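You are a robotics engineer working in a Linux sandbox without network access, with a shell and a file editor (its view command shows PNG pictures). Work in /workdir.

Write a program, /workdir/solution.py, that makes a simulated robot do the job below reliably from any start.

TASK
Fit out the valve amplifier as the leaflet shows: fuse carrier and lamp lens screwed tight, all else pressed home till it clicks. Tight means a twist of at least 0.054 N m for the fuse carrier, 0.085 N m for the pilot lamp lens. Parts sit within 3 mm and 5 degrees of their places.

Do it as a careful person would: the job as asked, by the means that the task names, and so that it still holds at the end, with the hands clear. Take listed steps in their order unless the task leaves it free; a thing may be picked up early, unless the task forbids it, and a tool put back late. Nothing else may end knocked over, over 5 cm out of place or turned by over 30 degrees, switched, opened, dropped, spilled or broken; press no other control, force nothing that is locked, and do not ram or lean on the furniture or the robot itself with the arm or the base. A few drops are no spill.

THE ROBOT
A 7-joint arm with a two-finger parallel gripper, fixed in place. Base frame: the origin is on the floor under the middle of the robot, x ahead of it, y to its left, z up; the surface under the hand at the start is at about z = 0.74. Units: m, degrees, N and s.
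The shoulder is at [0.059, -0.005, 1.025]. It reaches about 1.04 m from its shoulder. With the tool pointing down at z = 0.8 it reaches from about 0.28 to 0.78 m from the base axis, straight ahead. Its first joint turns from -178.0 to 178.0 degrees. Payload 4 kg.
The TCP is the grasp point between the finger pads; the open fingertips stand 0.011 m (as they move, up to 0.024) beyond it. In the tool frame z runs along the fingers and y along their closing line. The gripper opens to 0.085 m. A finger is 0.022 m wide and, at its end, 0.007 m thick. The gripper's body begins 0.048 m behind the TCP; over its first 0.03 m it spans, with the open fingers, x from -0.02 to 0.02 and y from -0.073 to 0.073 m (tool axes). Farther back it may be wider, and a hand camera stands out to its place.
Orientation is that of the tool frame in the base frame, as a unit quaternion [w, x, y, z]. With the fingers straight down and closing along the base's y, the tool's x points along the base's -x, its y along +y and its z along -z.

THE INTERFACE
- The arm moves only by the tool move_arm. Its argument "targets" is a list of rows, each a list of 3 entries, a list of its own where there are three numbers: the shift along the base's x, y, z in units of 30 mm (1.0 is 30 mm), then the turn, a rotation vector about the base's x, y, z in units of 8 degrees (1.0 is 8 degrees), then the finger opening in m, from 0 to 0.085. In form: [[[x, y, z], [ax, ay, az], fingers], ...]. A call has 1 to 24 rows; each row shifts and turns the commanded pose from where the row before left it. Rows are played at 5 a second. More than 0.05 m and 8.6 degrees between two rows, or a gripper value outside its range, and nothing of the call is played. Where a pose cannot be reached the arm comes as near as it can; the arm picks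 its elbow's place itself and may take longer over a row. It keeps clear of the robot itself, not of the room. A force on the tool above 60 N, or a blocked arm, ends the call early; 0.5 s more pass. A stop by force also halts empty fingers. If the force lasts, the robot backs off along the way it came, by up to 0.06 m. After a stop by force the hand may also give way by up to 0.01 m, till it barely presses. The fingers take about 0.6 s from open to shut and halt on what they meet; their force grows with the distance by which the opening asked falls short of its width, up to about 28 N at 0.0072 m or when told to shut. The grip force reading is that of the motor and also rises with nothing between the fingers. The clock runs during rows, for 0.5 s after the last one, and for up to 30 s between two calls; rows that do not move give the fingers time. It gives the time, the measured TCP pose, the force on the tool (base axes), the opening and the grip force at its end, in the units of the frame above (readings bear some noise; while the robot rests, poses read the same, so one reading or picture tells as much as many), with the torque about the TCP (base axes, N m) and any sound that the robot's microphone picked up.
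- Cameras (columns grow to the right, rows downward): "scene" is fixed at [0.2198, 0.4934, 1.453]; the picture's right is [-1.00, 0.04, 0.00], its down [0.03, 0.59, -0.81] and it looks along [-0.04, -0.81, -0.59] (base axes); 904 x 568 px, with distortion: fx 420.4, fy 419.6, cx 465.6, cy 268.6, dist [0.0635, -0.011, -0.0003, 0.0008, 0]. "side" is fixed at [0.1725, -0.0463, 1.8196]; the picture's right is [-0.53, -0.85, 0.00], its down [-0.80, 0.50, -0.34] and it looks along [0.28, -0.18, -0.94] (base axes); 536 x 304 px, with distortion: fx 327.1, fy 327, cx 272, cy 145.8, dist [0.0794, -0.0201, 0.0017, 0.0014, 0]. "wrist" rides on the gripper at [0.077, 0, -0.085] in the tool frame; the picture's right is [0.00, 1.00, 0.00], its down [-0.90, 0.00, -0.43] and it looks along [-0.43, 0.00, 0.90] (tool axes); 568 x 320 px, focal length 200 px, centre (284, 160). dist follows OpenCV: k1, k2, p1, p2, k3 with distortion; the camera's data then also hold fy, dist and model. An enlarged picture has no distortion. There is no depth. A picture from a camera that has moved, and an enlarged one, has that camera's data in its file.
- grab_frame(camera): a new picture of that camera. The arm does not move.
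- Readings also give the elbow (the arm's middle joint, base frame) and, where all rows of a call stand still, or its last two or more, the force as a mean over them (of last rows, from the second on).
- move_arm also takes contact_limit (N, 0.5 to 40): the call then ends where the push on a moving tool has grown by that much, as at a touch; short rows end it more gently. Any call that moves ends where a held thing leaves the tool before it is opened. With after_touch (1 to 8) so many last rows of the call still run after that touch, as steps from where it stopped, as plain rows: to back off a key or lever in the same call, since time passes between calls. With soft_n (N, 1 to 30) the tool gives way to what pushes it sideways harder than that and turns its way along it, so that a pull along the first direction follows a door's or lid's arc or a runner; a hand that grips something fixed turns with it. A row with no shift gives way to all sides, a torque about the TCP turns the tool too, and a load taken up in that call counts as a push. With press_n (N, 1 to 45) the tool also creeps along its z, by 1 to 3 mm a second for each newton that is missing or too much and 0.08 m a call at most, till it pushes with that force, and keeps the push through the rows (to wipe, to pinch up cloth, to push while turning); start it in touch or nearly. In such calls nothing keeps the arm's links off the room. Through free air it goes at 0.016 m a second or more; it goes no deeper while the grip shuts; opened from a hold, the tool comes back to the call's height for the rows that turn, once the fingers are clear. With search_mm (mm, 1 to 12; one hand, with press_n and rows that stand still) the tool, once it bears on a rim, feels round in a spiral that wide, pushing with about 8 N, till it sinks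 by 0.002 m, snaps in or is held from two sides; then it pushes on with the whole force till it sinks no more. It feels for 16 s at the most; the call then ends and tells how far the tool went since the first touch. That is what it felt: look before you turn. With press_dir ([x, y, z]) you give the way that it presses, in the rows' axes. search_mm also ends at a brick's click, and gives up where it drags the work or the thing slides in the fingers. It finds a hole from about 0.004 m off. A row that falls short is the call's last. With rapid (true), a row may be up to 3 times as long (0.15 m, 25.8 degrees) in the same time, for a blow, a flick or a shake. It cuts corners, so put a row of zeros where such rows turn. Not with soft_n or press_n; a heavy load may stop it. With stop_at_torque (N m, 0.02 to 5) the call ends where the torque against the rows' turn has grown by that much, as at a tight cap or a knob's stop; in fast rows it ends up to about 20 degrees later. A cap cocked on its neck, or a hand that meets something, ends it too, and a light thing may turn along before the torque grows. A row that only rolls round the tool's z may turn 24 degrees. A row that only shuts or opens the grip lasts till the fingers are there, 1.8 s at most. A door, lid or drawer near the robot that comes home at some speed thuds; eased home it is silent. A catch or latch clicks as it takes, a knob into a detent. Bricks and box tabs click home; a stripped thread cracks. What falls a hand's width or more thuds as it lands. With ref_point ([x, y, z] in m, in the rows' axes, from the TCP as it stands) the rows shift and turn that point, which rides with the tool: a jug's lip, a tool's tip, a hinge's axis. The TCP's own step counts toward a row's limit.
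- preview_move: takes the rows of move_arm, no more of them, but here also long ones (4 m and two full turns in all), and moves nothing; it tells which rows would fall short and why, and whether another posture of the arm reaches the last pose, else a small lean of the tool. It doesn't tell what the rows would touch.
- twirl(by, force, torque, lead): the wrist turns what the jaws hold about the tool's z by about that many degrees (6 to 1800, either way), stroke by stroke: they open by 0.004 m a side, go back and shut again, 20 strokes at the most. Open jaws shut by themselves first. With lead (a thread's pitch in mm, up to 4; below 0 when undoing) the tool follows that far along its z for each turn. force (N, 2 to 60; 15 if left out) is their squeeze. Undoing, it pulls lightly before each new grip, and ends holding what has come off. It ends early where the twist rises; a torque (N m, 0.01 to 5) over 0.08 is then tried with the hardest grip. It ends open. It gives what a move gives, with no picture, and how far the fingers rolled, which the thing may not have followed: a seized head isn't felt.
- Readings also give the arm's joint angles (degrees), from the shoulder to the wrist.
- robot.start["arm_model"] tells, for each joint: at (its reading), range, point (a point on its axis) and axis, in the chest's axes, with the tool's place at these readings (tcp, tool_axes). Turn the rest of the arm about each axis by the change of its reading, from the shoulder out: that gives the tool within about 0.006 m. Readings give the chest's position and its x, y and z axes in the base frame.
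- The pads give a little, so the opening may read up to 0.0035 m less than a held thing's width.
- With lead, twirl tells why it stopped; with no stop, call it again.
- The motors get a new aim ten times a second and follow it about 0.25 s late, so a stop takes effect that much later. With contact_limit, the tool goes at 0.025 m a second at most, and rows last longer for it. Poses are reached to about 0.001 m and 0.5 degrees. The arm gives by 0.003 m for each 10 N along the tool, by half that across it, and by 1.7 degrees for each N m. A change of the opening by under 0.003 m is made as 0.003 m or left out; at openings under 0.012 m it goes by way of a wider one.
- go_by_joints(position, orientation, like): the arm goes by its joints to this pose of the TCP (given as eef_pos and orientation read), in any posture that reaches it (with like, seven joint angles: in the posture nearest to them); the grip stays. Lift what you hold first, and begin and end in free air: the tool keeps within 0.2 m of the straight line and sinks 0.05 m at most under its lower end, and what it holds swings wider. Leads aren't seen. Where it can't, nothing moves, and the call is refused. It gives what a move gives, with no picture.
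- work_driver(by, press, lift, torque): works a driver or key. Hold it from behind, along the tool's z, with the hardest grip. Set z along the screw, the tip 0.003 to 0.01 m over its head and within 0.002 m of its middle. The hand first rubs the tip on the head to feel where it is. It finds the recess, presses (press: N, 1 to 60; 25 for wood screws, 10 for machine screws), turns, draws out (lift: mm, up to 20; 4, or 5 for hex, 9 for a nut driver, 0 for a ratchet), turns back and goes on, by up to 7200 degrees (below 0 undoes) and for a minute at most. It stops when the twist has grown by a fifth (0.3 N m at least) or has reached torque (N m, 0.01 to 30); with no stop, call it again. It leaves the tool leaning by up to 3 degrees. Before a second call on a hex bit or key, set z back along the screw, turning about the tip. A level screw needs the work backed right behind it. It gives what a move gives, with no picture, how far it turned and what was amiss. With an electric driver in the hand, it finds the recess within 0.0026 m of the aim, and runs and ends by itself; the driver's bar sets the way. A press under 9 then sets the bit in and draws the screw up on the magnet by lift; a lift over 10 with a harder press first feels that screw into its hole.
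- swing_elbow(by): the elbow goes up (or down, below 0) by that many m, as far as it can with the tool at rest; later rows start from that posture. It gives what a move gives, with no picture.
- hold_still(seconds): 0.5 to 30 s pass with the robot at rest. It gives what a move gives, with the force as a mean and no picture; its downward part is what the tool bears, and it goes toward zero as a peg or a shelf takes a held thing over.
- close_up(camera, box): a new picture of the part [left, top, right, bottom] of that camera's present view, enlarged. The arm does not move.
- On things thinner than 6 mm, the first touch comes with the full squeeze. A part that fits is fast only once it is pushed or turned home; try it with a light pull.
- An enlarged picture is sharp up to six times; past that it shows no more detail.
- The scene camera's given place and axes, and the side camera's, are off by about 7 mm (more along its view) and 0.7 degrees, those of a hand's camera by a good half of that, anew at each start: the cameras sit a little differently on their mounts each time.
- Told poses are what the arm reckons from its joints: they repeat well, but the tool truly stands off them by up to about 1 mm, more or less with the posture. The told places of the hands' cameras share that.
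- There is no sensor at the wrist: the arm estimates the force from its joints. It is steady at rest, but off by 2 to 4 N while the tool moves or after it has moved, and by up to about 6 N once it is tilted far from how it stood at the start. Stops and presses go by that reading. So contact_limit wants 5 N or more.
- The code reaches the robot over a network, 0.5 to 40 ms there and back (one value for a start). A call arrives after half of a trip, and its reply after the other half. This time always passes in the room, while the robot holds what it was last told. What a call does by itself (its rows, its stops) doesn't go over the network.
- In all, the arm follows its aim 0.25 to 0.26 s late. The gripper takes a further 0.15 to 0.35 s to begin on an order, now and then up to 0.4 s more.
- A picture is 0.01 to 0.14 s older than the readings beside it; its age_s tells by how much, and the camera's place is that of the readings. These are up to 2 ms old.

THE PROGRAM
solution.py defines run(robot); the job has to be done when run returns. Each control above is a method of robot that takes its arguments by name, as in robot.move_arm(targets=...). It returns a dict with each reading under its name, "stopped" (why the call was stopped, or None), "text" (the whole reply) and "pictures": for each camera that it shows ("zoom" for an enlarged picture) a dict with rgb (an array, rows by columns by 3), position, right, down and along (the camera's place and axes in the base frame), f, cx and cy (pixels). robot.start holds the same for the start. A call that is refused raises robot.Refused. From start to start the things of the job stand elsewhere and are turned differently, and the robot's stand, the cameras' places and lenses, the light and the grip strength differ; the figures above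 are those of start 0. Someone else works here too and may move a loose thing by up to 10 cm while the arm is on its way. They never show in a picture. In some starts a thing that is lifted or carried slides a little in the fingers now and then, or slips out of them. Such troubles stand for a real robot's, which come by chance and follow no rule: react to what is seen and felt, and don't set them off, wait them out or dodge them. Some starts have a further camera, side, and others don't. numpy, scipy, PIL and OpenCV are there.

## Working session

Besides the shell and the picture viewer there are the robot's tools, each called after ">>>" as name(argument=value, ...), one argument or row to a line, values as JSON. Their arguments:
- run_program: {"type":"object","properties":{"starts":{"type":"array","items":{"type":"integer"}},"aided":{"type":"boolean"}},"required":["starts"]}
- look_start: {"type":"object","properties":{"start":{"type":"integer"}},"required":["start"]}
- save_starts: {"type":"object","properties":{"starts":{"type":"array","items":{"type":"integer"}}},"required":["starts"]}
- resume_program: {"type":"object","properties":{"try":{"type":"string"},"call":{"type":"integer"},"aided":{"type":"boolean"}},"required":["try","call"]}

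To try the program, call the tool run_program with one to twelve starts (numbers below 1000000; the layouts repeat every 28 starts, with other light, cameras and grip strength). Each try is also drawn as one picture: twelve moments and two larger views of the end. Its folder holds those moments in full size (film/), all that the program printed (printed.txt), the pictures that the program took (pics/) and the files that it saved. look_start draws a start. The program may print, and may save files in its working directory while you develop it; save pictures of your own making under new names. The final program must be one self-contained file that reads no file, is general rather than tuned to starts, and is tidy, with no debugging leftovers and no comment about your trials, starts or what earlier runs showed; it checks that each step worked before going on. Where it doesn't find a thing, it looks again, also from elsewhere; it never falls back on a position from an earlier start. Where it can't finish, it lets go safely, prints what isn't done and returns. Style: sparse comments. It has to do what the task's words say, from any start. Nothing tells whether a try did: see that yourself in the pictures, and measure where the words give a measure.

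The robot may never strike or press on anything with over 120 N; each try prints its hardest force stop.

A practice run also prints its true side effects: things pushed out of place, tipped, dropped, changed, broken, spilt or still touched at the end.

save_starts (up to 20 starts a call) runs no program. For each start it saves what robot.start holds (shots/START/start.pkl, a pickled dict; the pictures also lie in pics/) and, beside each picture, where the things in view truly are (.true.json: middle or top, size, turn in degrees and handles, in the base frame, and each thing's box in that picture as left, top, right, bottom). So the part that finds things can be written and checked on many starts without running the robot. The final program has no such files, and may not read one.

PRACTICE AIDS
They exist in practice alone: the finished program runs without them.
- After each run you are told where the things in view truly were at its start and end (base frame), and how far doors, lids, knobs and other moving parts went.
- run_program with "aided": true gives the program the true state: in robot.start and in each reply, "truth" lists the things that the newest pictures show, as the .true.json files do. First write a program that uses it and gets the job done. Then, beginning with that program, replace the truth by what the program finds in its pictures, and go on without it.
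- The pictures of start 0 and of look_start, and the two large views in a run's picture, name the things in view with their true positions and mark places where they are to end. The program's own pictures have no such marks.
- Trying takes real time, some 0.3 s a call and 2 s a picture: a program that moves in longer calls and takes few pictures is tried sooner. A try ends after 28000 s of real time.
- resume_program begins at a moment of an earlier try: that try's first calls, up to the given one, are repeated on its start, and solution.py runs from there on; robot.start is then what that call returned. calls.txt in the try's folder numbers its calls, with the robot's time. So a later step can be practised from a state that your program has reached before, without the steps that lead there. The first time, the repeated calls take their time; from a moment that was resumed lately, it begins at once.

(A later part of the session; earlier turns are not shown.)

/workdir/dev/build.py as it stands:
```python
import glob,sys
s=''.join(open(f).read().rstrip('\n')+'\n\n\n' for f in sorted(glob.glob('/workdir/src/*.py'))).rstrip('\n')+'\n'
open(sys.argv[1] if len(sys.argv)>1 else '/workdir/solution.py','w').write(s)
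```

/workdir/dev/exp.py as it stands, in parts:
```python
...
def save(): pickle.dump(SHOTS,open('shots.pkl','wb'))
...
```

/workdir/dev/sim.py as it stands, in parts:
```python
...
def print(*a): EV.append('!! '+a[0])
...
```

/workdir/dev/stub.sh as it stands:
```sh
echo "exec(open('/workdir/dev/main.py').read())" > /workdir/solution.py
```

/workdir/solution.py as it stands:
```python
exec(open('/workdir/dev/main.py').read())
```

```bash
cd /workdir; grep -vE "^    c[0-9]" runs/027_start9/log.txt | sed -n 1,32p | cut -c1-200; echo; grep -n "== seat 15" runs/027_start4/log.txt; awk '/== seat 15/{f=1} f' runs/027_start4/log.txt | head -24 | cut -c1-220
```

```text
  chassis [0. 0. 0.] 0.0
== seat 0 pilot bulb PILOT call 1 sim 8 real 3
  chassis [ 0. -0.  0.] -0.0
  examine #1 pilot bulb  [385.5 -15.1 787.3] az -168 tilt   0.0 sc 0.28 err [-0.4 -0.5 -0.6] tilt 0.0/0 moved [-0.3  0.  -0.8] 3
  TEST lay down
  take tilt   0 cam- w 12 open 28 h 14 lean   0 cost 5.5 at [385.5 -15.1 812.9]
  confirm #2 region -0.08 off [1.6 1.  8.1] edge 0.22 off [ 0.4 -0.   0. ] err [-0.4 -0.5 -0.6] tilt 0.0/0
  put_down
  put at pilot bulb  [ -95.1 -227.3  746. ] az   30 tilt  90.0 sc 0.28
  examine #3 pilot bulb  [ -93.5 -227.1  746.2] az   30 tilt  91.3 sc 0.27 err [-1.3 -0.6  0.3] tilt 91.3/90 moved [1.5 0.2 0.2] 1
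  take tilt  75 cam+ w 12 open 23 h 11 lean  16 cost 5.7 at [ -89.3 -224.7  769.1]
  confirm #4 region 0.30 off [5.5 2.9 0. ] edge 0.28 off [1.5 0.6 0. ] err [-1.3 -0.6  0.3] tilt 91.3/90
  put_down
  put at pilot bulb  [-100.9 -230.   746. ] az   30 tilt  90.2 sc 0.27
  examine #5 pilot bulb  [ -99.4 -229.8  746.3] az   31 tilt  92.1 sc 0.29 err [-0.1 -0.4  0.4] tilt 92.1/90 moved [1.5 0.3 0.3] 2
  take tilt  75 cam+ w 12 open 23 h 11 lean  17 cost 5.7 at [ -95.  -227.1  769.1]
  confirm #6 region 0.32 off [5.2 2.4 0.5] edge 0.29 off [1.5 0.3 0. ] err [-0.1 -0.4  0.4] tilt 92.1/90
  put_down
  put at pilot bulb  [-100.3 -229.4  746.3] az   30 tilt  90.0 sc 0.29
  examine #7 pilot bulb  [ -99.  -231.3  746.5] az   32 tilt  93.6 sc 0.29 err [-0.4 -1.2  0.6] tilt 93.6/90 moved [ 1.2 -1.9  0.2] 4
  take tilt  75 cam+ w 12 open 23 h 11 lean  19 cost 5.7 at [ -94.2 -228.3  769.2]
  confirm #8 region 0.32 off [ 4.8  2.9 -0.3] edge 0.26 off [1.4 0.5 0. ] err [-0.4 -1.2  0.6] tilt 93.6/90
  put_down
  put at pilot bulb  [-100.3 -229.9  745.2] az   30 tilt  90.1 sc 0.29
  examine #9 pilot bulb  [ -99.3 -231.1  746.2] az   30 tilt  91.4 sc 0.30 err [-0.7 -1.   0.3] tilt 91.4/90 moved [ 1.  -1.2  1. ] 1
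  take tilt  30 cam- w 12 open 23 h 11 lean  61 cost 5.3 at [ -81.8 -221.   764. ]
  confirm #10 region 0.42 off [ 1.6  0.3 -0.1] edge 0.31 off [1.4 0.6 0. ] err [-0.7 -1.   0.3] tilt 91.4/90
  hover [108.3 -81.1 834.1] lean 30 az -150
  held #11 | before err [ 0.1  0.6 -1.9] tilt 0.3/2 |
  done #12 err [-0.9 -0.2 -0. ] tilt 0.0/0
== seat 1 fuse carrier FUSE call 116 sim 227 real 167
  chassis [0.11 0.45 0.  ] 0.004

372:== seat 15 power valve left 6V6 call 354 sim 796 real 622
== seat 15 power valve left 6V6 call 354 sim 796 real 622
    c355 t800 move_arm 14  p [ -11.7 -194.9  939.8] F [ 1.5  1.5 -2.4] w 41.3 J [10, 12, 33, 126, 18, 16, -39] 
  chassis [0.61 0.27 0.  ] -0.024
    c357 t802 swing_elbow  {'by': 0.15} p [ -11.7 -194.9  939.7] F [ 1.2  1.6 -2.4] w 41.3 J [10, 12, 33, 126, 18, 16, -39] ['out of reach, approached as far as the arm can: row 1']
    c358 t806 move_arm 19  p [-334.6  146.3  837.6] F [-0.6  0.9  0.2] w 41.3 J [-34, 77, -40, 40, 2, 30, 50] 
    c360 t808 swing_elbow  {'by': 0.15} p [-334.5  146.3  837.6] F [0.8 0.4 0.4] w 41.3 J [-28, 73, -14, 40, -36, 34, 68] ['out of reach, approached as far as the arm can: row 1']
    c361 t812 move_arm 13  p [-458.4   -1.5  814.9] F [1.8 1.5 1. ] w 41.3 J [-7, 65, -1, 54, -30, 26, 45] 
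    c363 t814 move_arm 8  p [-494.8    3.8  828.8] F [ 0.5 -0.5 -0.4] w 41.3 J [4, 76, 28, 21, -30, 56, 7] 
  examine #39 power valve [-487.9  106.6  755.7] az   23 tilt  91.2 sc 0.21 err [ 0.7 -0.   0.1] tilt 91.2/92 moved [-1.2  1.4  0.6] 3
  TEST lay down
  take tilt  45 cam- w 32 open 85 h 22 lean  48 cost 6.7 at [-491.1  103.2  771.8]
    c365 t824 move_arm 1  p [-494.8    3.8  829. ] F [ 0.6 -0.6 -0.5] w 85.3 J [4, 76, 28, 21, -30, 56, 7] 
    c366 t825 swing_elbow  {'by': 0.15} p [-494.8    3.8  829. ] F [ 0.6 -0.6 -0.4] w 85.3 J [4, 76, 28, 21, -30, 56, 7] ['out of reach, approached as far as the arm can: row 1']
    c367 t828 move_arm 12  p [-479.6   94.9  784.8] F [-1.1 -0.2  0.5] w 85.3 J [-12, 81, -7, 28, -25, 29, 64] 
  confirm #40 region 0.46 off [ 0.9 -1.5 -0.4] edge 0.21 off [ 0.3 -0.5  0. ] err [ 0.7 -0.   0.1] tilt 91.2/92
    c369 t830 move_arm 4 {'contact_limit': 8} p [-492.1  101.7  771.5] F [ 1.9 -0.1  0. ] w 85.3 J [-10, 87, -4, 16, -24, 34, 59] 
    c370 t831 move_arm 1  p [-491.5  102.5  773.6] F [ 1.1 -0.2 -0.1] w 35.6 J [-10, 87, -4, 16, -24, 35, 58] 
    c371 t832 move_arm 1  p [-492.1  102.5  771.9] F [ 0.9 -0.   0.6] w 85.3 J [-10, 87, -4, 15, -24, 36, 58] 
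    c372 t834 move_arm 5  p [-480.1   94.6  785.9] F [-0.1  0.8 -0.2] w 85.3 J [-11, 81, -6, 27, -25, 30, 62] 
PRINT power valve, left 6V6: the fingers missed the power valve
  survey
    c373 t839 move_arm 13 {'contact_limit': 10} p [-479.5   94.3  885.5] F [ 0.1  1.1 -2.4] w 85.3 J [-11, 74, -4, 26, -22, 38, 56] 
    c374 t844 move_arm 24  p [264.6 -15.5 987.1] F [ 1.9  1.4 -2. ] w 85.3 J [-36, 34, 17, 79, 19, 52, 114] 
    c375 t845 move_arm 1  p [264.5 -15.3 987.4] F [ 2.   2.1 -2.3] w 85.3 J [-36, 34, 17, 79, 19, 52, 114] 
```

```bash
cd /workdir; cp dev/hooks_base.py dev/hooks.py; echo '{"cached":0,"limit":4500,"same":4}' > dev/cfg.json; python3 dev/build.py; awk 'length>120' solution.py | wc -l; wc -l solution.py; python3 -c "import solution; print(solution.run)"; cp solution.py tmp/solution_028.py; head -40 solution.py; python3 -m pyflakes solution.py 2>&1 | head
```

```text
0
2296 solution.py
<function run at 0x7f7861185760>
"""Fits out the valve amplifier in the order of its leaflet.

Everything is planned in the bench frame: origin on the floor under the middle of the chassis,
x to the right along its front, y toward the leaflet, z up. Lengths are in metres.
"""
import contextlib
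import functools
import itertools
from dataclasses import dataclass, replace

import cv2
import numpy as np
from scipy import ndimage
from scipy.optimize import least_squares, milp
from scipy.spatial.transform import Rotation

MM = 0.001
EX, EY, UP = np.eye(3)


class Trouble(Exception):
    """A step did not work out."""


class Lost(Trouble):
    """A part is not where it was thought to be."""


class Unreachable(Trouble):
    """The hand cannot get to a place."""


def unit(v):
    v = np.asarray(v, float)
    return v / np.maximum(np.linalg.norm(v, axis=-1, keepdims=True), 1e-12)


def turn(axis, degrees):
    return Rotation.from_rotvec(unit(axis) * np.radians(np.asarray(degrees, float))[..., None]).as_matrix()

python3.13: No module named pyflakes
```

>>> run_program(
  starts=[104,115,117,118,119,120,121,122,123,125,127,128],
)

```text
start 104: the program ran to its end; ended at 1513 s after 737 calls; force stops 0; side effects: none; picture: runs/028_start104/film.png
truly, at the start (base frame, m): valve shield middle [0.549, -0.132, 0.762], turned 161.0 degrees; small valve middle [0.741, -0.098, 0.79], turned -135.0 degrees; valve shield middle [0.716, 0.011, 0.754], turned -48.0 degrees; small valve middle [0.694, -0.144, 0.79], turned -135.0 degrees; fluted knob middle [0.283, -0.489, 0.763], turned -127.0 degrees; valve shield middle [0.619, -0.059, 0.754], turned -115.0 degrees; black-based power valve middle [0.791, -0.147, 0.797], turned -135.0 degrees; black-based power valve middle [0.767, -0.338, 0.769], turned 112.0 degrees; small valve middle [0.648, -0.191, 0.79], turned -135.0 degrees; brown-based rectifier valve middle [0.662, -0.276, 0.772], turned -105.0 degrees; fuse carrier middle [0.424, -0.646, 0.763], turned -28.0 degrees; pilot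 bulb middle [0.228, -0.681, 0.788], turned -135.0 degrees; fluted knob middle [0.153, -0.499, 0.749], turned 11.0 degrees; pilot lamp lens middle [0.086, -0.639, 0.755], turned 37.0 degrees; fluted knob middle [0.223, -0.449, 0.751], turned 15.0 degrees; fluted knob middle [0.194, -0.438, 0.749], turned 57.0 degrees
truly, at the end (base frame, m): valve shield middle [0.586, -0.327, 0.834], turned -148.0 degrees; small valve middle [0.513, -0.401, 0.833], turned -165.0 degrees; valve shield middle [0.513, -0.401, 0.834], turned -154.0 degrees; small valve middle [0.55, -0.364, 0.833], turned -151.0 degrees; fluted knob middle [0.474, -0.355, 0.816], turned -82.0 degrees; valve shield middle [0.549, -0.364, 0.834], turned 99.0 degrees; black-based power valve middle [0.473, -0.446, 0.838], turned -165.0 degrees; black-based power valve middle [0.426, -0.493, 0.838], turned -158.0 degrees; small valve middle [0.586, -0.327, 0.833], turned -151.0 degrees; brown-based rectifier valve middle [0.511, -0.513, 0.844], turned -174.0 degrees; fuse carrier middle [0.472, -0.552, 0.804], turned -5.0 degrees; fluted knob middle [0.508, -0.321, 0.816], turned 56.0 degrees; pilot lamp lens middle [0.373, -0.456, 0.819], turned 74.0 degrees; fluted knob middle [0.44, -0.389, 0.816], turned -165.0 degrees; fluted knob middle [0.406, -0.423, 0.816], turned 86.0 degrees; fluted knob middle [0.542, -0.287, 0.816], turned -104.0 degrees

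start 115: the program ran to its end; ended at 1328 s after 659 calls; force stops 0; side effects: none; picture: runs/028_start115/film.png
truly, at the start (base frame, m): valve shield middle [0.521, -0.1, 0.754], turned -129.0 degrees; small valve middle [0.741, -0.098, 0.79], turned -135.0 degrees; valve shield middle [0.62, -0.003, 0.754], turned -37.0 degrees; small valve middle [0.694, -0.144, 0.79], turned -135.0 degrees; fluted knob middle [0.261, -0.466, 0.763], turned 92.0 degrees; valve shield middle [0.583, -0.048, 0.754], turned 2.0 degrees; black-based power valve middle [0.879, -0.138, 0.762], turned 7.0 degrees; black-based power valve middle [0.697, -0.24, 0.797], turned -135.0 degrees; small valve middle [0.648, -0.191, 0.79], turned -135.0 degrees; brown-based rectifier valve middle [0.744, -0.194, 0.804], turned -135.0 degrees; fuse carrier middle [0.204, -0.743, 0.749], turned -97.0 degrees; pilot bulb middle [0.228, -0.681, 0.788], turned -135.0 degrees; fluted knob middle [0.185, -0.499, 0.749], turned -179.0 degrees; pilot lamp lens middle [0.288, -0.426, 0.769], turned 118.0 degrees; fluted knob middle [0.117, -0.526, 0.749], turned 116.0 degrees; fluted knob middle [0.204, -0.416, 0.749], turned 98.0 degrees
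truly, at the end (base frame, m): valve shield middle [0.586, -0.327, 0.834], turned 133.0 degrees; small valve middle [0.513, -0.401, 0.833], turned -167.0 degrees; valve shield middle [0.513, -0.401, 0.834], turned 167.0 degrees; small valve middle [0.586, -0.327, 0.833], turned -153.0 degrees; fluted knob middle [0.474, -0.355, 0.816], turned 107.0 degrees; valve shield middle [0.55, -0.364, 0.834], turned 123.0 degrees; black-based power valve middle [0.426, -0.492, 0.838], turned -112.0 degrees; black-based power valve middle [0.473, -0.446, 0.838], turned -165.0 degrees; small valve middle [0.549, -0.364, 0.833], turned -150.0 degrees; brown-based rectifier valve middle [0.511, -0.513, 0.845], turned -165.0 degrees; fuse carrier middle [0.472, -0.552, 0.804], turned 26.0 degrees; fluted knob middle [0.44, -0.389, 0.816], turned -164.0 degrees; pilot lamp lens middle [0.373, -0.456, 0.819], turned 125.0 degrees; fluted knob middle [0.508, -0.321, 0.816], turned 175.0 degrees; fluted knob middle [0.542, -0.287, 0.816], turned 143.0 degrees; fluted knob middle [0.406, -0.423, 0.816], turned -106.0 degrees

start 117: the program ran to its end; ended at 1356 s after 679 calls; force stops 0; side effects: none; picture: runs/028_start117/film.png
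truly, at the start (base frame, m): valve shield middle [0.621, 0.005, 0.754], turned -153.0 degrees; small valve middle [0.776, -0.062, 0.79], turned -135.0 degrees; valve shield middle [0.645, 0.093, 0.754], turned 116.0 degrees; small valve middle [0.73, -0.109, 0.79], turned -135.0 degrees; fluted knob middle [0.201, -0.412, 0.749], turned -43.0 degrees; valve shield middle [0.575, -0.053, 0.754], turned -11.0 degrees; black-based power valve middle [0.826, -0.112, 0.797], turned -135.0 degrees; black-based power valve middle [0.557, -0.127, 0.755], turned 153.0 degrees; small valve middle [0.683, -0.156, 0.79], turned -135.0 degrees; brown-based rectifier valve middle [0.779, -0.158, 0.804], turned -135.0 degrees; fuse carrier middle [0.241, -0.723, 0.749], turned 16.0 degrees; pilot bulb middle [0.264, -0.646, 0.788], turned -135.0 degrees; fluted knob middle [0.111, -0.582, 0.749], turned -61.0 degrees; pilot lamp lens middle [0.26, -0.397, 0.755], turned -83.0 degrees; fluted knob middle [0.163, -0.455, 0.749], turned 74.0 degrees; fluted knob middle [0.161, -0.531, 0.749], turned -29.0 degrees
truly, at the end (base frame, m): valve shield middle [0.585, -0.329, 0.834], turned 114.0 degrees; small valve middle [0.548, -0.366, 0.833], turned -165.0 degrees; valve shield middle [0.622, -0.292, 0.834], turned 86.0 degrees; small valve middle [0.585, -0.329, 0.833], turned -150.0 degrees; fluted knob middle [0.543, -0.286, 0.816], turned 2.0 degrees; valve shield middle [0.548, -0.366, 0.834], turned 169.0 degrees; black-based power valve middle [0.508, -0.411, 0.838], turned -165.0 degrees; black-based power valve middle [0.461, -0.457, 0.838], turned 126.0 degrees; small valve middle [0.622, -0.292, 0.833], turned -151.0 degrees; brown-based rectifier valve middle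 [0.546, -0.477, 0.845], turned -165.0 degrees; fuse carrier middle [0.507, -0.517, 0.804], turned 158.0 degrees; fluted knob middle [0.475, -0.353, 0.816], turned 29.0 degrees; pilot lamp lens middle [0.408, -0.421, 0.819], turned -63.0 degrees; fluted knob middle [0.509, -0.32, 0.816], turned 119.0 degrees; fluted knob middle [0.441, -0.387, 0.816], turned -30.0 degrees; fluted knob middle [0.577, -0.252, 0.816], turned 57.0 degrees

start 118: the program ran to its end; ended at 1569 s after 798 calls; force stops 0; side effects: none; picture: runs/028_start118/film.png
truly, at the start (base frame, m): valve shield middle [0.652, -0.071, 0.754], turned 77.0 degrees; small valve middle [0.812, -0.098, 0.79], turned -135.0 degrees; valve shield middle [0.682, -0.026, 0.754], turned 105.0 degrees; small valve middle [0.765, -0.144, 0.79], turned -135.0 degrees; fluted knob middle [0.36, -0.537, 0.763], turned 118.0 degrees; valve shield middle [0.718, -0.097, 0.784], turned -135.0 degrees; black-based power valve middle [0.607, -0.196, 0.769], turned -29.0 degrees; black-based power valve middle [0.775, -0.301, 0.769], turned -78.0 degrees; small valve middle [0.718, -0.191, 0.79], turned -135.0 degrees; brown-based rectifier valve middle [0.815, -0.194, 0.804], turned -135.0 degrees; fuse carrier middle [0.492, -0.664, 0.763], turned -91.0 degrees; pilot bulb middle [0.299, -0.681, 0.788], turned -135.0 degrees; fluted knob middle [0.193, -0.476, 0.749], turned -119.0 degrees; pilot lamp lens middle [0.25, -0.501, 0.755], turned 31.0 degrees; fluted knob middle [0.298, -0.395, 0.749], turned -149.0 degrees; fluted knob middle [0.229, -0.451, 0.749], turned 167.0 degrees
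truly, at the end (base frame, m): valve shield middle [0.583, -0.401, 0.834], turned 41.0 degrees; small valve middle [0.583, -0.401, 0.833], turned -180.0 degrees; valve shield middle [0.62, -0.364, 0.834], turned 86.0 degrees; small valve middle [0.62, -0.364, 0.833], turned -150.0 degrees; fluted knob middle [0.578, -0.321, 0.816], turned 148.0 degrees; valve shield middle [0.657, -0.327, 0.834], turned -151.0 degrees; black-based power valve middle [0.497, -0.492, 0.838], turned 138.0 degrees; black-based power valve middle [0.544, -0.446, 0.838], turned -158.0 degrees; small valve middle [0.657, -0.327, 0.833], turned -151.0 degrees; brown-based rectifier valve middle [0.582, -0.513, 0.845], turned -164.0 degrees; fuse carrier middle [0.542, -0.552, 0.804], turned -5.0 degrees; fluted knob middle [0.51, -0.389, 0.816], turned -76.0 degrees; pilot lamp lens middle [0.443, -0.456, 0.819], turned 52.0 degrees; fluted knob middle [0.544, -0.355, 0.816], turned -105.0 degrees; fluted knob middle [0.612, -0.287, 0.816], turned -148.0 degrees; fluted knob middle [0.477, -0.423, 0.816], turned -27.0 degrees
black knob, dial 3: the black knob slipped out

start 119: the program ran to its end; ended at 1483 s after 732 calls; force stops 0; side effects: none; picture: runs/028_start119/film.png
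truly, at the start (base frame, m): valve shield middle [0.214, 0.6, 0.784], turned -45.0 degrees; small valve middle [0.168, 0.741, 0.79], turned -45.0 degrees; valve shield middle [0.186, 0.541, 0.754], turned -86.0 degrees; small valve middle [0.215, 0.694, 0.79], turned -45.0 degrees; fluted knob middle [0.681, 0.083, 0.749], turned -45.0 degrees; valve shield middle [0.074, 0.601, 0.754], turned -14.0 degrees; black-based power valve middle [0.264, 0.53, 0.769], turned 39.0 degrees; black-based power valve middle [0.387, 0.729, 0.769], turned 106.0 degrees; small valve middle [0.262, 0.648, 0.79], turned -45.0 degrees; brown-based rectifier valve middle [0.264, 0.744, 0.804], turned -45.0 degrees; fuse carrier middle [0.794, 0.271, 0.778], turned -45.0 degrees; pilot bulb middle [0.752, 0.229, 0.788], turned -45.0 degrees; fluted knob middle [0.497, 0.303, 0.763], turned -65.0 degrees; pilot lamp lens middle [0.503, 0.2, 0.755], turned -171.0 degrees; fluted knob middle [0.622, 0.13, 0.749], turned -143.0 degrees; fluted knob middle [0.567, 0.147, 0.749], turned 110.0 degrees
truly, at the end (base frame, m): valve shield middle [0.398, 0.586, 0.834], turned -61.0 degrees; small valve middle [0.472, 0.513, 0.833], turned -75.0 degrees; valve shield middle [0.435, 0.55, 0.834], turned -46.0 degrees; small valve middle [0.398, 0.586, 0.833], turned -61.0 degrees; fluted knob middle [0.46, 0.44, 0.816], turned -60.0 degrees; valve shield middle [0.472, 0.513, 0.834], turned -138.0 degrees; black-based power valve middle [0.563, 0.426, 0.838], turned -144.0 degrees; black-based power valve middle [0.517, 0.473, 0.838], turned -35.0 degrees; small valve middle [0.435, 0.549, 0.833], turned -60.0 degrees; brown-based rectifier valve middle [0.583, 0.511, 0.845], turned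 -75.0 degrees; fuse carrier middle [0.623, 0.472, 0.804], turned -8.0 degrees; fluted knob middle [0.392, 0.508, 0.816], turned -35.0 degrees; pilot lamp lens middle [0.527, 0.373, 0.819], turned -149.0 degrees; fluted knob middle [0.426, 0.474, 0.816], turned -128.0 degrees; fluted knob middle [0.358, 0.542, 0.816], turned 155.0 degrees; fluted knob middle [0.494, 0.406, 0.816], turned -30.0 degrees
cream knob, dial 5: a cream knob seems to have been moved
cream knob, dial 5: a cream knob is not where it was

start 120: the program ran to its end; ended at 1486 s after 734 calls; force stops 0; side effects: none; picture: runs/028_start120/film.png
truly, at the start (base frame, m): valve shield middle [0.713, 0.059, 0.754], turned -53.0 degrees; small valve middle [0.812, -0.027, 0.79], turned -135.0 degrees; valve shield middle [0.645, -0.011, 0.754], turned 12.0 degrees; small valve middle [0.765, -0.074, 0.79], turned -135.0 degrees; fluted knob middle [0.277, -0.382, 0.749], turned -64.0 degrees; valve shield middle [0.612, -0.023, 0.754], turned 179.0 degrees; black-based power valve middle [0.861, -0.076, 0.797], turned -135.0 degrees; black-based power valve middle [0.768, -0.17, 0.797], turned -135.0 degrees; small valve middle [0.718, -0.12, 0.79], turned -135.0 degrees; brown-based rectifier valve middle [0.815, -0.123, 0.804], turned -135.0 degrees; fuse carrier middle [0.32, -0.73, 0.749], turned -56.0 degrees; pilot bulb middle [0.299, -0.61, 0.788], turned -135.0 degrees; fluted knob middle [0.234, -0.457, 0.755], turned 142.0 degrees; pilot lamp lens middle [0.193, -0.603, 0.755], turned -74.0 degrees; fluted knob middle [0.343, -0.438, 0.763], turned 147.0 degrees; fluted knob middle [0.122, -0.487, 0.749], turned 23.0 degrees
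truly, at the end (base frame, m): valve shield middle [0.657, -0.257, 0.834], turned 78.0 degrees; small valve middle [0.583, -0.33, 0.833], turned -165.0 degrees; valve shield middle [0.62, -0.294, 0.834], turned -48.0 degrees; small valve middle [0.657, -0.257, 0.833], turned -165.0 degrees; fluted knob middle [0.578, -0.25, 0.816], turned -35.0 degrees; valve shield middle [0.583, -0.33, 0.834], turned -121.0 degrees; black-based power valve middle [0.497, -0.422, 0.838], turned -180.0 degrees; black-based power valve middle [0.544, -0.376, 0.838], turned -165.0 degrees; small valve middle [0.62, -0.294, 0.833], turned -151.0 degrees; brown-based rectifier valve middle [0.582, -0.442, 0.845], turned -164.0 degrees; fuse carrier middle [0.542, -0.482, 0.804], turned -67.0 degrees; fluted knob middle [0.511, -0.318, 0.816], turned -129.0 degrees; pilot lamp lens middle [0.443, -0.386, 0.819], turned -6.0 degrees; fluted knob middle [0.544, -0.284, 0.816], turned 177.0 degrees; fluted knob middle [0.612, -0.217, 0.816], turned 98.0 degrees; fluted knob middle [0.477, -0.352, 0.816], turned 102.0 degrees

start 121: the program ran to its end; ended at 1592 s after 793 calls; force stops 0; side effects: none; picture: runs/028_start121/film.png
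truly, at the start (base frame, m): valve shield middle [0.629, -0.05, 0.754], turned 136.0 degrees; small valve middle [0.812, -0.027, 0.79], turned -135.0 degrees; valve shield middle [0.602, 0.014, 0.754], turned 140.0 degrees; small valve middle [0.765, -0.074, 0.79], turned -135.0 degrees; fluted knob middle [0.322, -0.291, 0.749], turned 2.0 degrees; valve shield middle [0.734, 0.107, 0.754], turned 45.0 degrees; black-based power valve middle [0.861, -0.076, 0.797], turned -135.0 degrees; black-based power valve middle [0.768, -0.17, 0.797], turned -135.0 degrees; small valve middle [0.718, -0.12, 0.79], turned -135.0 degrees; brown-based rectifier valve middle [0.815, -0.123, 0.804], turned -135.0 degrees; fuse carrier middle [0.252, -0.669, 0.749], turned 107.0 degrees; pilot bulb middle [0.299, -0.61, 0.788], turned -135.0 degrees; fluted knob middle [0.362, -0.451, 0.763], turned -43.0 degrees; pilot lamp lens middle [0.336, -0.392, 0.769], turned 30.0 degrees; fluted knob middle [0.157, -0.454, 0.749], turned 61.0 degrees; fluted knob middle [0.137, -0.519, 0.749], turned 143.0 degrees
truly, at the end (base frame, m): valve shield middle [0.584, -0.33, 0.834], turned 99.0 degrees; small valve middle [0.584, -0.33, 0.833], turned -165.0 degrees; valve shield middle [0.621, -0.293, 0.834], turned -86.0 degrees; small valve middle [0.62, -0.293, 0.833], turned -165.0 degrees; fluted knob middle [0.545, -0.284, 0.816], turned 17.0 degrees; valve shield middle [0.657, -0.256, 0.834], turned 139.0 degrees; black-based power valve middle [0.498, -0.422, 0.838], turned -150.0 degrees; black-based power valve middle [0.544, -0.375, 0.838], turned -165.0 degrees; small valve middle [0.657, -0.256, 0.833], turned -151.0 degrees; brown-based rectifier valve middle [0.583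, -0.442, 0.845], turned -165.0 degrees; fuse carrier middle [0.543, -0.481, 0.804], turned 84.0 degrees; fluted knob middle [0.579, -0.25, 0.816], turned -13.0 degrees; pilot lamp lens middle [0.444, -0.385, 0.819], turned 52.0 degrees; fluted knob middle [0.511, -0.318, 0.816], turned 106.0 degrees; fluted knob middle [0.613, -0.216, 0.816], turned -157.0 degrees; fluted knob middle [0.477, -0.352, 0.816], turned -61.0 degrees
fuse carrier, FUSE: something is in the way of the fuse carrier
fuse carrier, FUSE: something is in the way of the fuse carrier
fuse carrier, FUSE: a fuse carrier seems to have been moved

start 122: the program ran to its end; ended at 1453 s after 720 calls; force stops 0; side effects: none; picture: runs/028_start122/film.png
truly, at the start (base frame, m): valve shield middle [0.636, -0.108, 0.784], turned -135.0 degrees; small valve middle [0.776, -0.062, 0.79], turned -135.0 degrees; valve shield middle [0.656, 0.05, 0.754], turned -155.0 degrees; small valve middle [0.73, -0.109, 0.79], turned -135.0 degrees; fluted knob middle [0.207, -0.421, 0.749], turned 48.0 degrees; valve shield middle [0.581, -0.075, 0.754], turned 6.0 degrees; black-based power valve middle [0.678, -0.226, 0.791], turned 147.0 degrees; black-based power valve middle [0.744, -0.262, 0.769], turned -73.0 degrees; small valve middle [0.683, -0.156, 0.79], turned -135.0 degrees; brown-based rectifier valve middle [0.779, -0.158, 0.804], turned -135.0 degrees; fuse carrier middle [0.306, -0.688, 0.778], turned -135.0 degrees; pilot bulb middle [0.264, -0.646, 0.788], turned -135.0 degrees; fluted knob middle [0.088, -0.525, 0.749], turned 33.0 degrees; pilot lamp lens middle [0.122, -0.598, 0.755], turned -87.0 degrees; fluted knob middle [0.239, -0.45, 0.749], turned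 -159.0 degrees; fluted knob middle [0.164, -0.505, 0.749], turned 111.0 degrees
truly, at the end (base frame, m): valve shield middle [0.621, -0.292, 0.834], turned -150.0 degrees; small valve middle [0.585, -0.329, 0.833], turned -157.0 degrees; valve shield middle [0.585, -0.329, 0.834], turned -152.0 degrees; small valve middle [0.548, -0.366, 0.833], turned -150.0 degrees; fluted knob middle [0.543, -0.286, 0.816], turned 93.0 degrees; valve shield middle [0.548, -0.366, 0.834], turned 169.0 degrees; black-based power valve middle [0.508, -0.411, 0.838], turned 129.0 degrees; black-based power valve middle [0.462, -0.457, 0.838], turned -139.0 degrees; small valve middle [0.621, -0.292, 0.833], turned -150.0 degrees; brown-based rectifier valve middle [0.546, -0.477, 0.845], turned -165.0 degrees; fuse carrier middle [0.507, -0.517, 0.804], turned -99.0 degrees; fluted knob middle [0.509, -0.32, 0.816], turned 73.0 degrees; pilot lamp lens middle [0.408, -0.421, 0.819], turned -22.0 degrees; fluted knob middle [0.475, -0.354, 0.816], turned -160.0 degrees; fluted knob middle [0.577, -0.252, 0.816], turned 160.0 degrees; fluted knob middle [0.441, -0.388, 0.816], turned -112.0 degrees
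cream knob, dial 1: the cream knob slipped out
cream knob, dial 1: a cream knob seems to have been moved

start 123: the program ran to its end; ended at 1706 s after 860 calls; force stops 0; side effects: none; picture: runs/028_start123/film.png
truly, at the start (base frame, m): valve shield middle [0.615, -0.028, 0.754], turned -10.0 degrees; small valve middle [0.812, -0.027, 0.79], turned -135.0 degrees; valve shield middle [0.711, 0.127, 0.754], turned 91.0 degrees; small valve middle [0.765, -0.074, 0.79], turned -135.0 degrees; fluted knob middle [0.274, -0.405, 0.749], turned 134.0 degrees; valve shield middle [0.656, -0.095, 0.768], turned -26.0 degrees; black-based power valve middle [0.965, -0.085, 0.755], turned 32.0 degrees; black-based power valve middle [0.768, -0.17, 0.797], turned -135.0 degrees; small valve middle [0.718, -0.12, 0.79], turned -135.0 degrees; brown-based rectifier valve middle [0.815, -0.123, 0.804], turned -135.0 degrees; fuse carrier middle [0.317, -0.693, 0.757], turned -71.0 degrees; pilot bulb middle [0.299, -0.61, 0.788], turned -135.0 degrees; fluted knob middle [0.177, -0.425, 0.749], turned -52.0 degrees; pilot lamp lens middle [0.141, -0.511, 0.755], turned -30.0 degrees; fluted knob middle [0.209, -0.45, 0.749], turned -50.0 degrees; fluted knob middle [0.201, -0.601, 0.749], turned 180.0 degrees
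truly, at the end (base frame, m): valve shield middle [0.584, -0.33, 0.834], turned 33.0 degrees; small valve middle [0.583, -0.33, 0.833], turned -165.0 degrees; valve shield middle [0.657, -0.257, 0.834], turned 140.0 degrees; small valve middle [0.62, -0.294, 0.833], turned -165.0 degrees; fluted knob middle [0.579, -0.25, 0.816], turned 166.0 degrees; valve shield middle [0.62, -0.293, 0.834], turned 146.0 degrees; black-based power valve middle [0.496, -0.422, 0.838], turned 141.0 degrees; black-based power valve middle [0.544, -0.376, 0.838], turned -166.0 degrees; small valve middle [0.657, -0.257, 0.833], turned -150.0 degrees; brown-based rectifier valve middle [0.582, -0.442, 0.845], turned -164.0 degrees; fuse carrier middle [0.542, -0.482, 0.804], turned 41.0 degrees; fluted knob middle [0.511, -0.318, 0.816], turned -6.0 degrees; pilot lamp lens middle [0.443, -0.385, 0.819], turned 5.0 degrees; fluted knob middle [0.545, -0.284, 0.816], turned -5.0 degrees; fluted knob middle [0.477, -0.352, 0.816], turned -141.0 degrees; fluted knob middle [0.613, -0.216, 0.816], turned 179.0 degrees
fuse carrier, FUSE: a fuse carrier seems to have been moved
cream knob, dial 5: the cream knob slipped out
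valve shield, ECC83 3: a valve shield seems to have been moved

start 125: the program ran to its end; ended at 1598 s after 797 calls; force stops 0; side effects: none; picture: runs/028_start125/film.png
truly, at the start (base frame, m): valve shield middle [0.123, 0.619, 0.754], turned 149.0 degrees; small valve middle [0.168, 0.741, 0.79], turned -45.0 degrees; valve shield middle [0.07, 0.606, 0.754], turned -139.0 degrees; small valve middle [0.215, 0.694, 0.79], turned -45.0 degrees; fluted knob middle [0.517, 0.163, 0.749], turned -74.0 degrees; valve shield middle [0.052, 0.693, 0.754], turned -110.0 degrees; black-based power valve middle [0.369, 0.711, 0.769], turned 169.0 degrees; black-based power valve middle [0.409, 0.755, 0.769], turned -169.0 degrees; small valve middle [0.262, 0.648, 0.79], turned -45.0 degrees; brown-based rectifier valve middle [0.216, 0.518, 0.762], turned 166.0 degrees; fuse carrier middle [0.816, 0.202, 0.749], turned -4.0 degrees; pilot bulb middle [0.752, 0.228, 0.788], turned -45.0 degrees; fluted knob middle [0.488, 0.202, 0.749], turned -114.0 degrees; pilot lamp lens middle [0.53, 0.22, 0.755], turned -35.0 degrees; fluted knob middle [0.593, 0.119, 0.749], turned -78.0 degrees; fluted knob middle [0.63, 0.059, 0.749], turned -104.0 degrees
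truly, at the end (base frame, m): valve shield middle [0.472, 0.512, 0.834], turned -15.0 degrees; small valve middle [0.472, 0.512, 0.833], turned -75.0 degrees; valve shield middle [0.435, 0.549, 0.834], turned -29.0 degrees; small valve middle [0.435, 0.549, 0.833], turned -61.0 degrees; fluted knob middle [0.426, 0.474, 0.816], turned -43.0 degrees; valve shield middle [0.398, 0.586, 0.834], turned -61.0 degrees; black-based power valve middle [0.517, 0.472, 0.838], turned -97.0 degrees; black-based power valve middle [0.563, 0.426, 0.838], turned -86.0 degrees; small valve middle [0.398, 0.586, 0.833], turned -60.0 degrees; brown-based rectifier valve middle [0.583, 0.511, 0.845], turned -165.0 degrees; fuse carrier middle [0.623, 0.471, 0.804], turned 112.0 degrees; fluted knob middle [0.46, 0.44, 0.816], turned -99.0 degrees; pilot lamp lens middle [0.527, 0.372, 0.819], turned -21.0 degrees; fluted knob middle [0.392, 0.508, 0.816], turned -33.0 degrees; fluted knob middle [0.358, 0.542, 0.816], turned -44.0 degrees; fluted knob middle [0.493, 0.406, 0.816], turned -33.0 degrees
fuse carrier, FUSE: the fingers missed the fuse carrier

start 127: the program ran to its end; ended at 1464 s after 731 calls; force stops 0; side effects: none; picture: runs/028_start127/film.png
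truly, at the start (base frame, m): valve shield middle [0.592, -0.016, 0.754], turned 154.0 degrees; small valve middle [0.812, -0.027, 0.79], turned -135.0 degrees; valve shield middle [0.74, 0.077, 0.754], turned 139.0 degrees; small valve middle [0.765, -0.074, 0.79], turned -135.0 degrees; fluted knob middle [0.144, -0.458, 0.749], turned 99.0 degrees; valve shield middle [0.699, 0.144, 0.754], turned -91.0 degrees; black-based power valve middle [0.944, -0.045, 0.755], turned 12.0 degrees; black-based power valve middle [0.733, -0.21, 0.791], turned 127.0 degrees; small valve middle [0.718, -0.12, 0.79], turned -135.0 degrees; brown-based rectifier valve middle [0.815, -0.123, 0.804], turned -135.0 degrees; fuse carrier middle [0.503, -0.597, 0.763], turned 110.0 degrees; pilot bulb middle [0.299, -0.61, 0.788], turned -135.0 degrees; fluted knob middle [0.276, -0.359, 0.749], turned -114.0 degrees; pilot lamp lens middle [0.241, -0.404, 0.755], turned 122.0 degrees; fluted knob middle [0.157, -0.515, 0.749], turned 143.0 degrees; fluted knob middle [0.255, -0.566, 0.763], turned -135.0 degrees
truly, at the end (base frame, m): valve shield middle [0.583, -0.33, 0.834], turned 178.0 degrees; small valve middle [0.583, -0.33, 0.833], turned -165.0 degrees; valve shield middle [0.62, -0.293, 0.834], turned -139.0 degrees; small valve middle [0.62, -0.293, 0.832], turned -165.0 degrees; fluted knob middle [0.511, -0.318, 0.816], turned 144.0 degrees; valve shield middle [0.657, -0.257, 0.834], turned -52.0 degrees; black-based power valve middle [0.497, -0.422, 0.838], turned -165.0 degrees; black-based power valve middle [0.543, -0.375, 0.838], turned 79.0 degrees; small valve middle [0.657, -0.257, 0.833], turned -151.0 degrees; brown-based rectifier valve middle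 [0.582, -0.442, 0.845], turned -165.0 degrees; fuse carrier middle [0.542, -0.482, 0.804], turned 68.0 degrees; fluted knob middle [0.579, -0.25, 0.816], turned -85.0 degrees; pilot lamp lens middle [0.443, -0.385, 0.819], turned 144.0 degrees; fluted knob middle [0.545, -0.284, 0.816], turned -171.0 degrees; fluted knob middle [0.613, -0.216, 0.816], turned -75.0 degrees; fluted knob middle [0.477, -0.352, 0.816], turned -151.0 degrees

start 128: the program ran to its end; ended at 1446 s after 721 calls; force stops 0; side effects: none; picture: runs/028_start128/film.png
truly, at the start (base frame, m): valve shield middle [0.524, -0.072, 0.754], turned -151.0 degrees; small valve middle [0.741, -0.098, 0.79], turned -135.0 degrees; valve shield middle [0.565, -0.116, 0.754], turned 151.0 degrees; small valve middle [0.694, -0.144, 0.79], turned -135.0 degrees; fluted knob middle [0.264, -0.5, 0.763], turned 8.0 degrees; valve shield middle [0.64, 0.016, 0.754], turned 65.0 degrees; black-based power valve middle [0.791, -0.147, 0.797], turned -135.0 degrees; black-based power valve middle [0.747, -0.342, 0.77], turned -136.0 degrees; small valve middle [0.648, -0.191, 0.79], turned -135.0 degrees; brown-based rectifier valve middle [0.744, -0.194, 0.804], turned -135.0 degrees; fuse carrier middle [0.271, -0.723, 0.778], turned -135.0 degrees; pilot bulb middle [0.228, -0.681, 0.788], turned -135.0 degrees; fluted knob middle [0.284, -0.402, 0.749], turned 50.0 degrees; pilot lamp lens middle [0.08, -0.558, 0.755], turned 102.0 degrees; fluted knob middle [0.207, -0.461, 0.75], turned 175.0 degrees; fluted knob middle [0.103, -0.518, 0.749], turned -64.0 degrees
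truly, at the end (base frame, m): valve shield middle [0.586, -0.328, 0.834], turned 86.0 degrees; small valve middle [0.513, -0.401, 0.833], turned -167.0 degrees; valve shield middle [0.513, -0.401, 0.834], turned 41.0 degrees; small valve middle [0.586, -0.328, 0.833], turned -152.0 degrees; fluted knob middle [0.508, -0.321, 0.816], turned 52.0 degrees; valve shield middle [0.549, -0.364, 0.834], turned -132.0 degrees; black-based power valve middle [0.473, -0.446, 0.838], turned -164.0 degrees; black-based power valve middle [0.426, -0.493, 0.838], turned -173.0 degrees; small valve middle [0.549, -0.364, 0.833], turned -152.0 degrees; brown-based rectifier valve middle [0.511, -0.513, 0.845], turned -166.0 degrees; fuse carrier middle [0.471, -0.552, 0.804], turned -99.0 degrees; fluted knob middle [0.474, -0.355, 0.816], turned 50.0 degrees; pilot lamp lens middle [0.373, -0.456, 0.819], turned 140.0 degrees; fluted knob middle [0.44, -0.389, 0.816], turned 152.0 degrees; fluted knob middle [0.406, -0.423, 0.816], turned -19.0 degrees; fluted knob middle [0.542, -0.287, 0.816], turned 35.0 degrees
```

```bash
cd /workdir; cat dev/tile.py; ls runs/028_start104 runs/028_start104/film; head -c 1500 runs/028_start104/calls.txt; ls runs/028_start104/pics | wc -l
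```

```text
import sys,glob
from PIL import Image,ImageDraw
d=sys.argv[1]; d=glob.glob('/workdir/runs/'+d+'*')[-1] if not d.startswith('/') else d
W=int(sys.argv[3]) if len(sys.argv)>3 else 1704
ims=[]
for k in sys.argv[2].split(','):
    f=glob.glob(f'{d}/{int(k):03d}_*.jpg')[0]; im=Image.open(f); ImageDraw.Draw(im).text((4,4),f.split('/')[-1],fill=(0,255,255)); ims.append(im)
x=y=0; out=Image.new('RGB',(1704,320*len(ims)))
for im in ims:
    if x+im.width>1704: x=0;y+=320
    out.paste(im,(x,y)); x+=im.width
out=out.crop((0,0,1704,y+320)); out.resize((W,out.height*W//1704),Image.LANCZOS).save('/workdir/tmp/a.png')
runs/028_start104:
calls.txt
film
film.png
pics
printed.txt
solution.py

runs/028_start104/film:
00_0s.png
01_35s.png
02_81s.png
03_128s.png
04_206s.png
05_297s.png
06_517s.png
07_715s.png
08_979s.png
09_1148s.png
10_1344s.png
11_1513s.png
1 8.1 s go_by_joints
2 9.1 s hold_still
3 9.2 s grab_frame
4 9.2 s grab_frame
5 12.8 s move_arm
6 12.8 s close_up
7 13.0 s close_up
8 16.5 s move_arm
9 16.5 s close_up
10 16.8 s close_up
11 18.9 s swing_elbow
12 22.8 s move_arm
13 22.8 s close_up
14 23.0 s close_up
15 28.3 s move_arm
16 28.3 s close_up
17 28.5 s close_up
18 32.4 s move_arm
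19 32.4 s close_up
20 32.8 s close_up
21 34.9 s swing_elbow
22 37.6 s move_arm
23 37.6 s close_up
24 37.8 s close_up
25 41.9 s move_arm
26 41.9 s close_up
27 42.2 s close_up
28 46.6 s move_arm
29 46.6 s close_up
30 50.4 s move_arm
31 50.4 s close_up
32 53.4 s move_arm
33 53.4 s close_up
34 54.8 s swing_elbow
35 59.7 s move_arm
36 59.7 s close_up
37 61.1 s swing_elbow
38 65.1 s move_arm
39 65.1 s close_up
40 69.1 s move_arm
41 69.1 s close_up
42 73.6 s move_arm
43 73.7 s close_up
44 77.4 s move_arm
45 77.4 s close_up
46 81.2 s move_arm
47 81.2 s close_up
48 84.9 s move_arm
49 84.9 s close_up
50 85.8 s swing_elbow
51 89.5 s move_arm
52 89.5 s close_up
53 91.5 s swing_elbow
54 96.1 s move_arm
55 96.1 s close_up
56 97.3 s swing_elbow
57 100.8 s move_arm
58 100.9 s close_up
59 102.5 s swing_elbow
60 107.3 s move_arm
61 107.3 s close_up
62 112.3 s move_arm
63 112.3 s close_up
64 113.4 s swing_elbow
65 116.5 s move_arm
66 116.5 s close_up
67 120.9 s move_arm
68 120.9 s close_up
69 123.8 s move_arm
70 123.8 s close_up
71 127.6 s move_arm
72 127.6 s close_up
73 131.0 s move_arm
74 131.0 s close_up
75 151.3 s move_arm
76 151.3 s close_up
77 155.5 s m306
```

View /workdir/runs/028_start121/film.png

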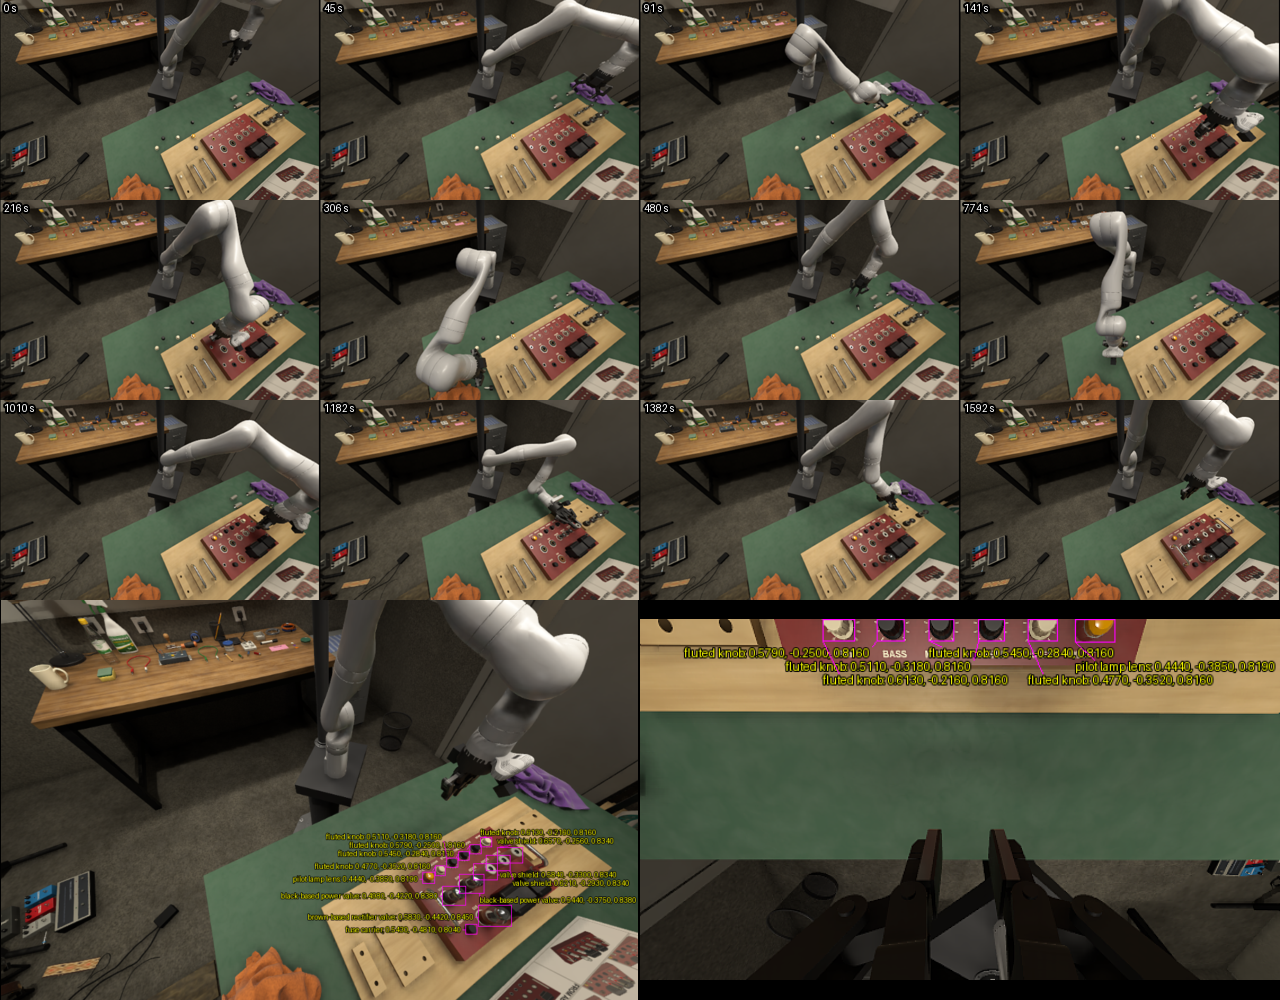

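```bash
cd /workdir; cat > dev/ends.py <<'E'
import sys,glob,numpy as np
from PIL import Image,ImageDraw
out=Image.new('RGB',(1600,1050))
for i,d in enumerate(sorted(glob.glob(f'/workdir/runs/{sys.argv[1]}*'))):
    im=Image.open(sorted(glob.glob(d+'/film/*.png'))[-1]).convert('RGB'); a=np.array(im).astype(int)
    from scipy import ndimage
    m=(a[...,0]>1.7*a[...,1])&(a[...,0]>1.5*a[...,2])&(a[...,0]>60)&(abs(a[...,1]-a[...,2])<14)
    m=ndimage.uniform_filter(m.astype(float),70); y,x=np.unravel_index(m.argmax(),m.shape)
    c=im.crop((x-115,y-100,x+115,y+101)).resize((400,350),Image.LANCZOS); ImageDraw.Draw(c).text((4,4),d.split('_')[-1],fill=(0,255,255))
    out.paste(c,(i%4*400,i//4*350))
out.save('/workdir/tmp/a.png')
E
python3 dev/ends.py 028; ls runs/028_start104/pics | tail -4
```

```text
771_zoom.json
771_zoom.png
774_zoom.json
774_zoom.png
```

View /workdir/tmp/a.png

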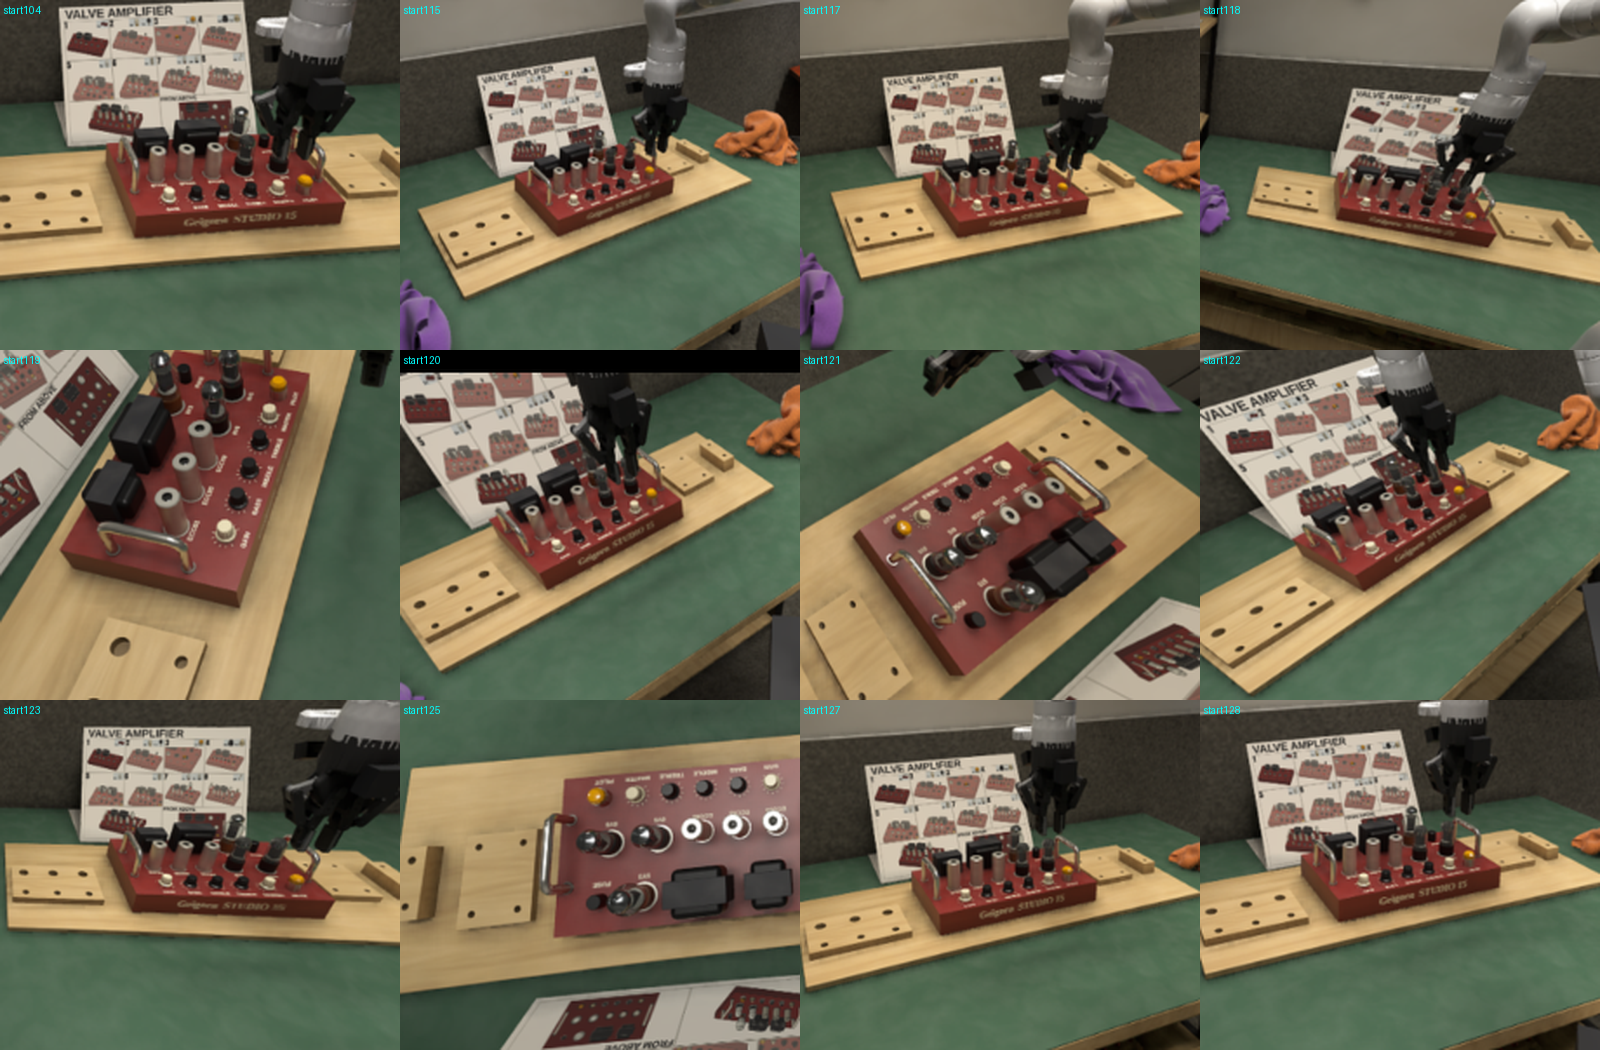

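```bash
cd /workdir; echo '{"cached":0,"limit":4500,"same":4,"seats":[0,1]}' > dev/cfg.json; sh dev/stub.sh; python3 - <<'E'
from PIL import Image
im=Image.open('/workdir/runs/028_start125/film/'+sorted(__import__('os').listdir('/workdir/runs/028_start125/film'))[-1]); print(im.size); im.save('/workdir/tmp/a.png')
E
```

```text
(640, 400)
```

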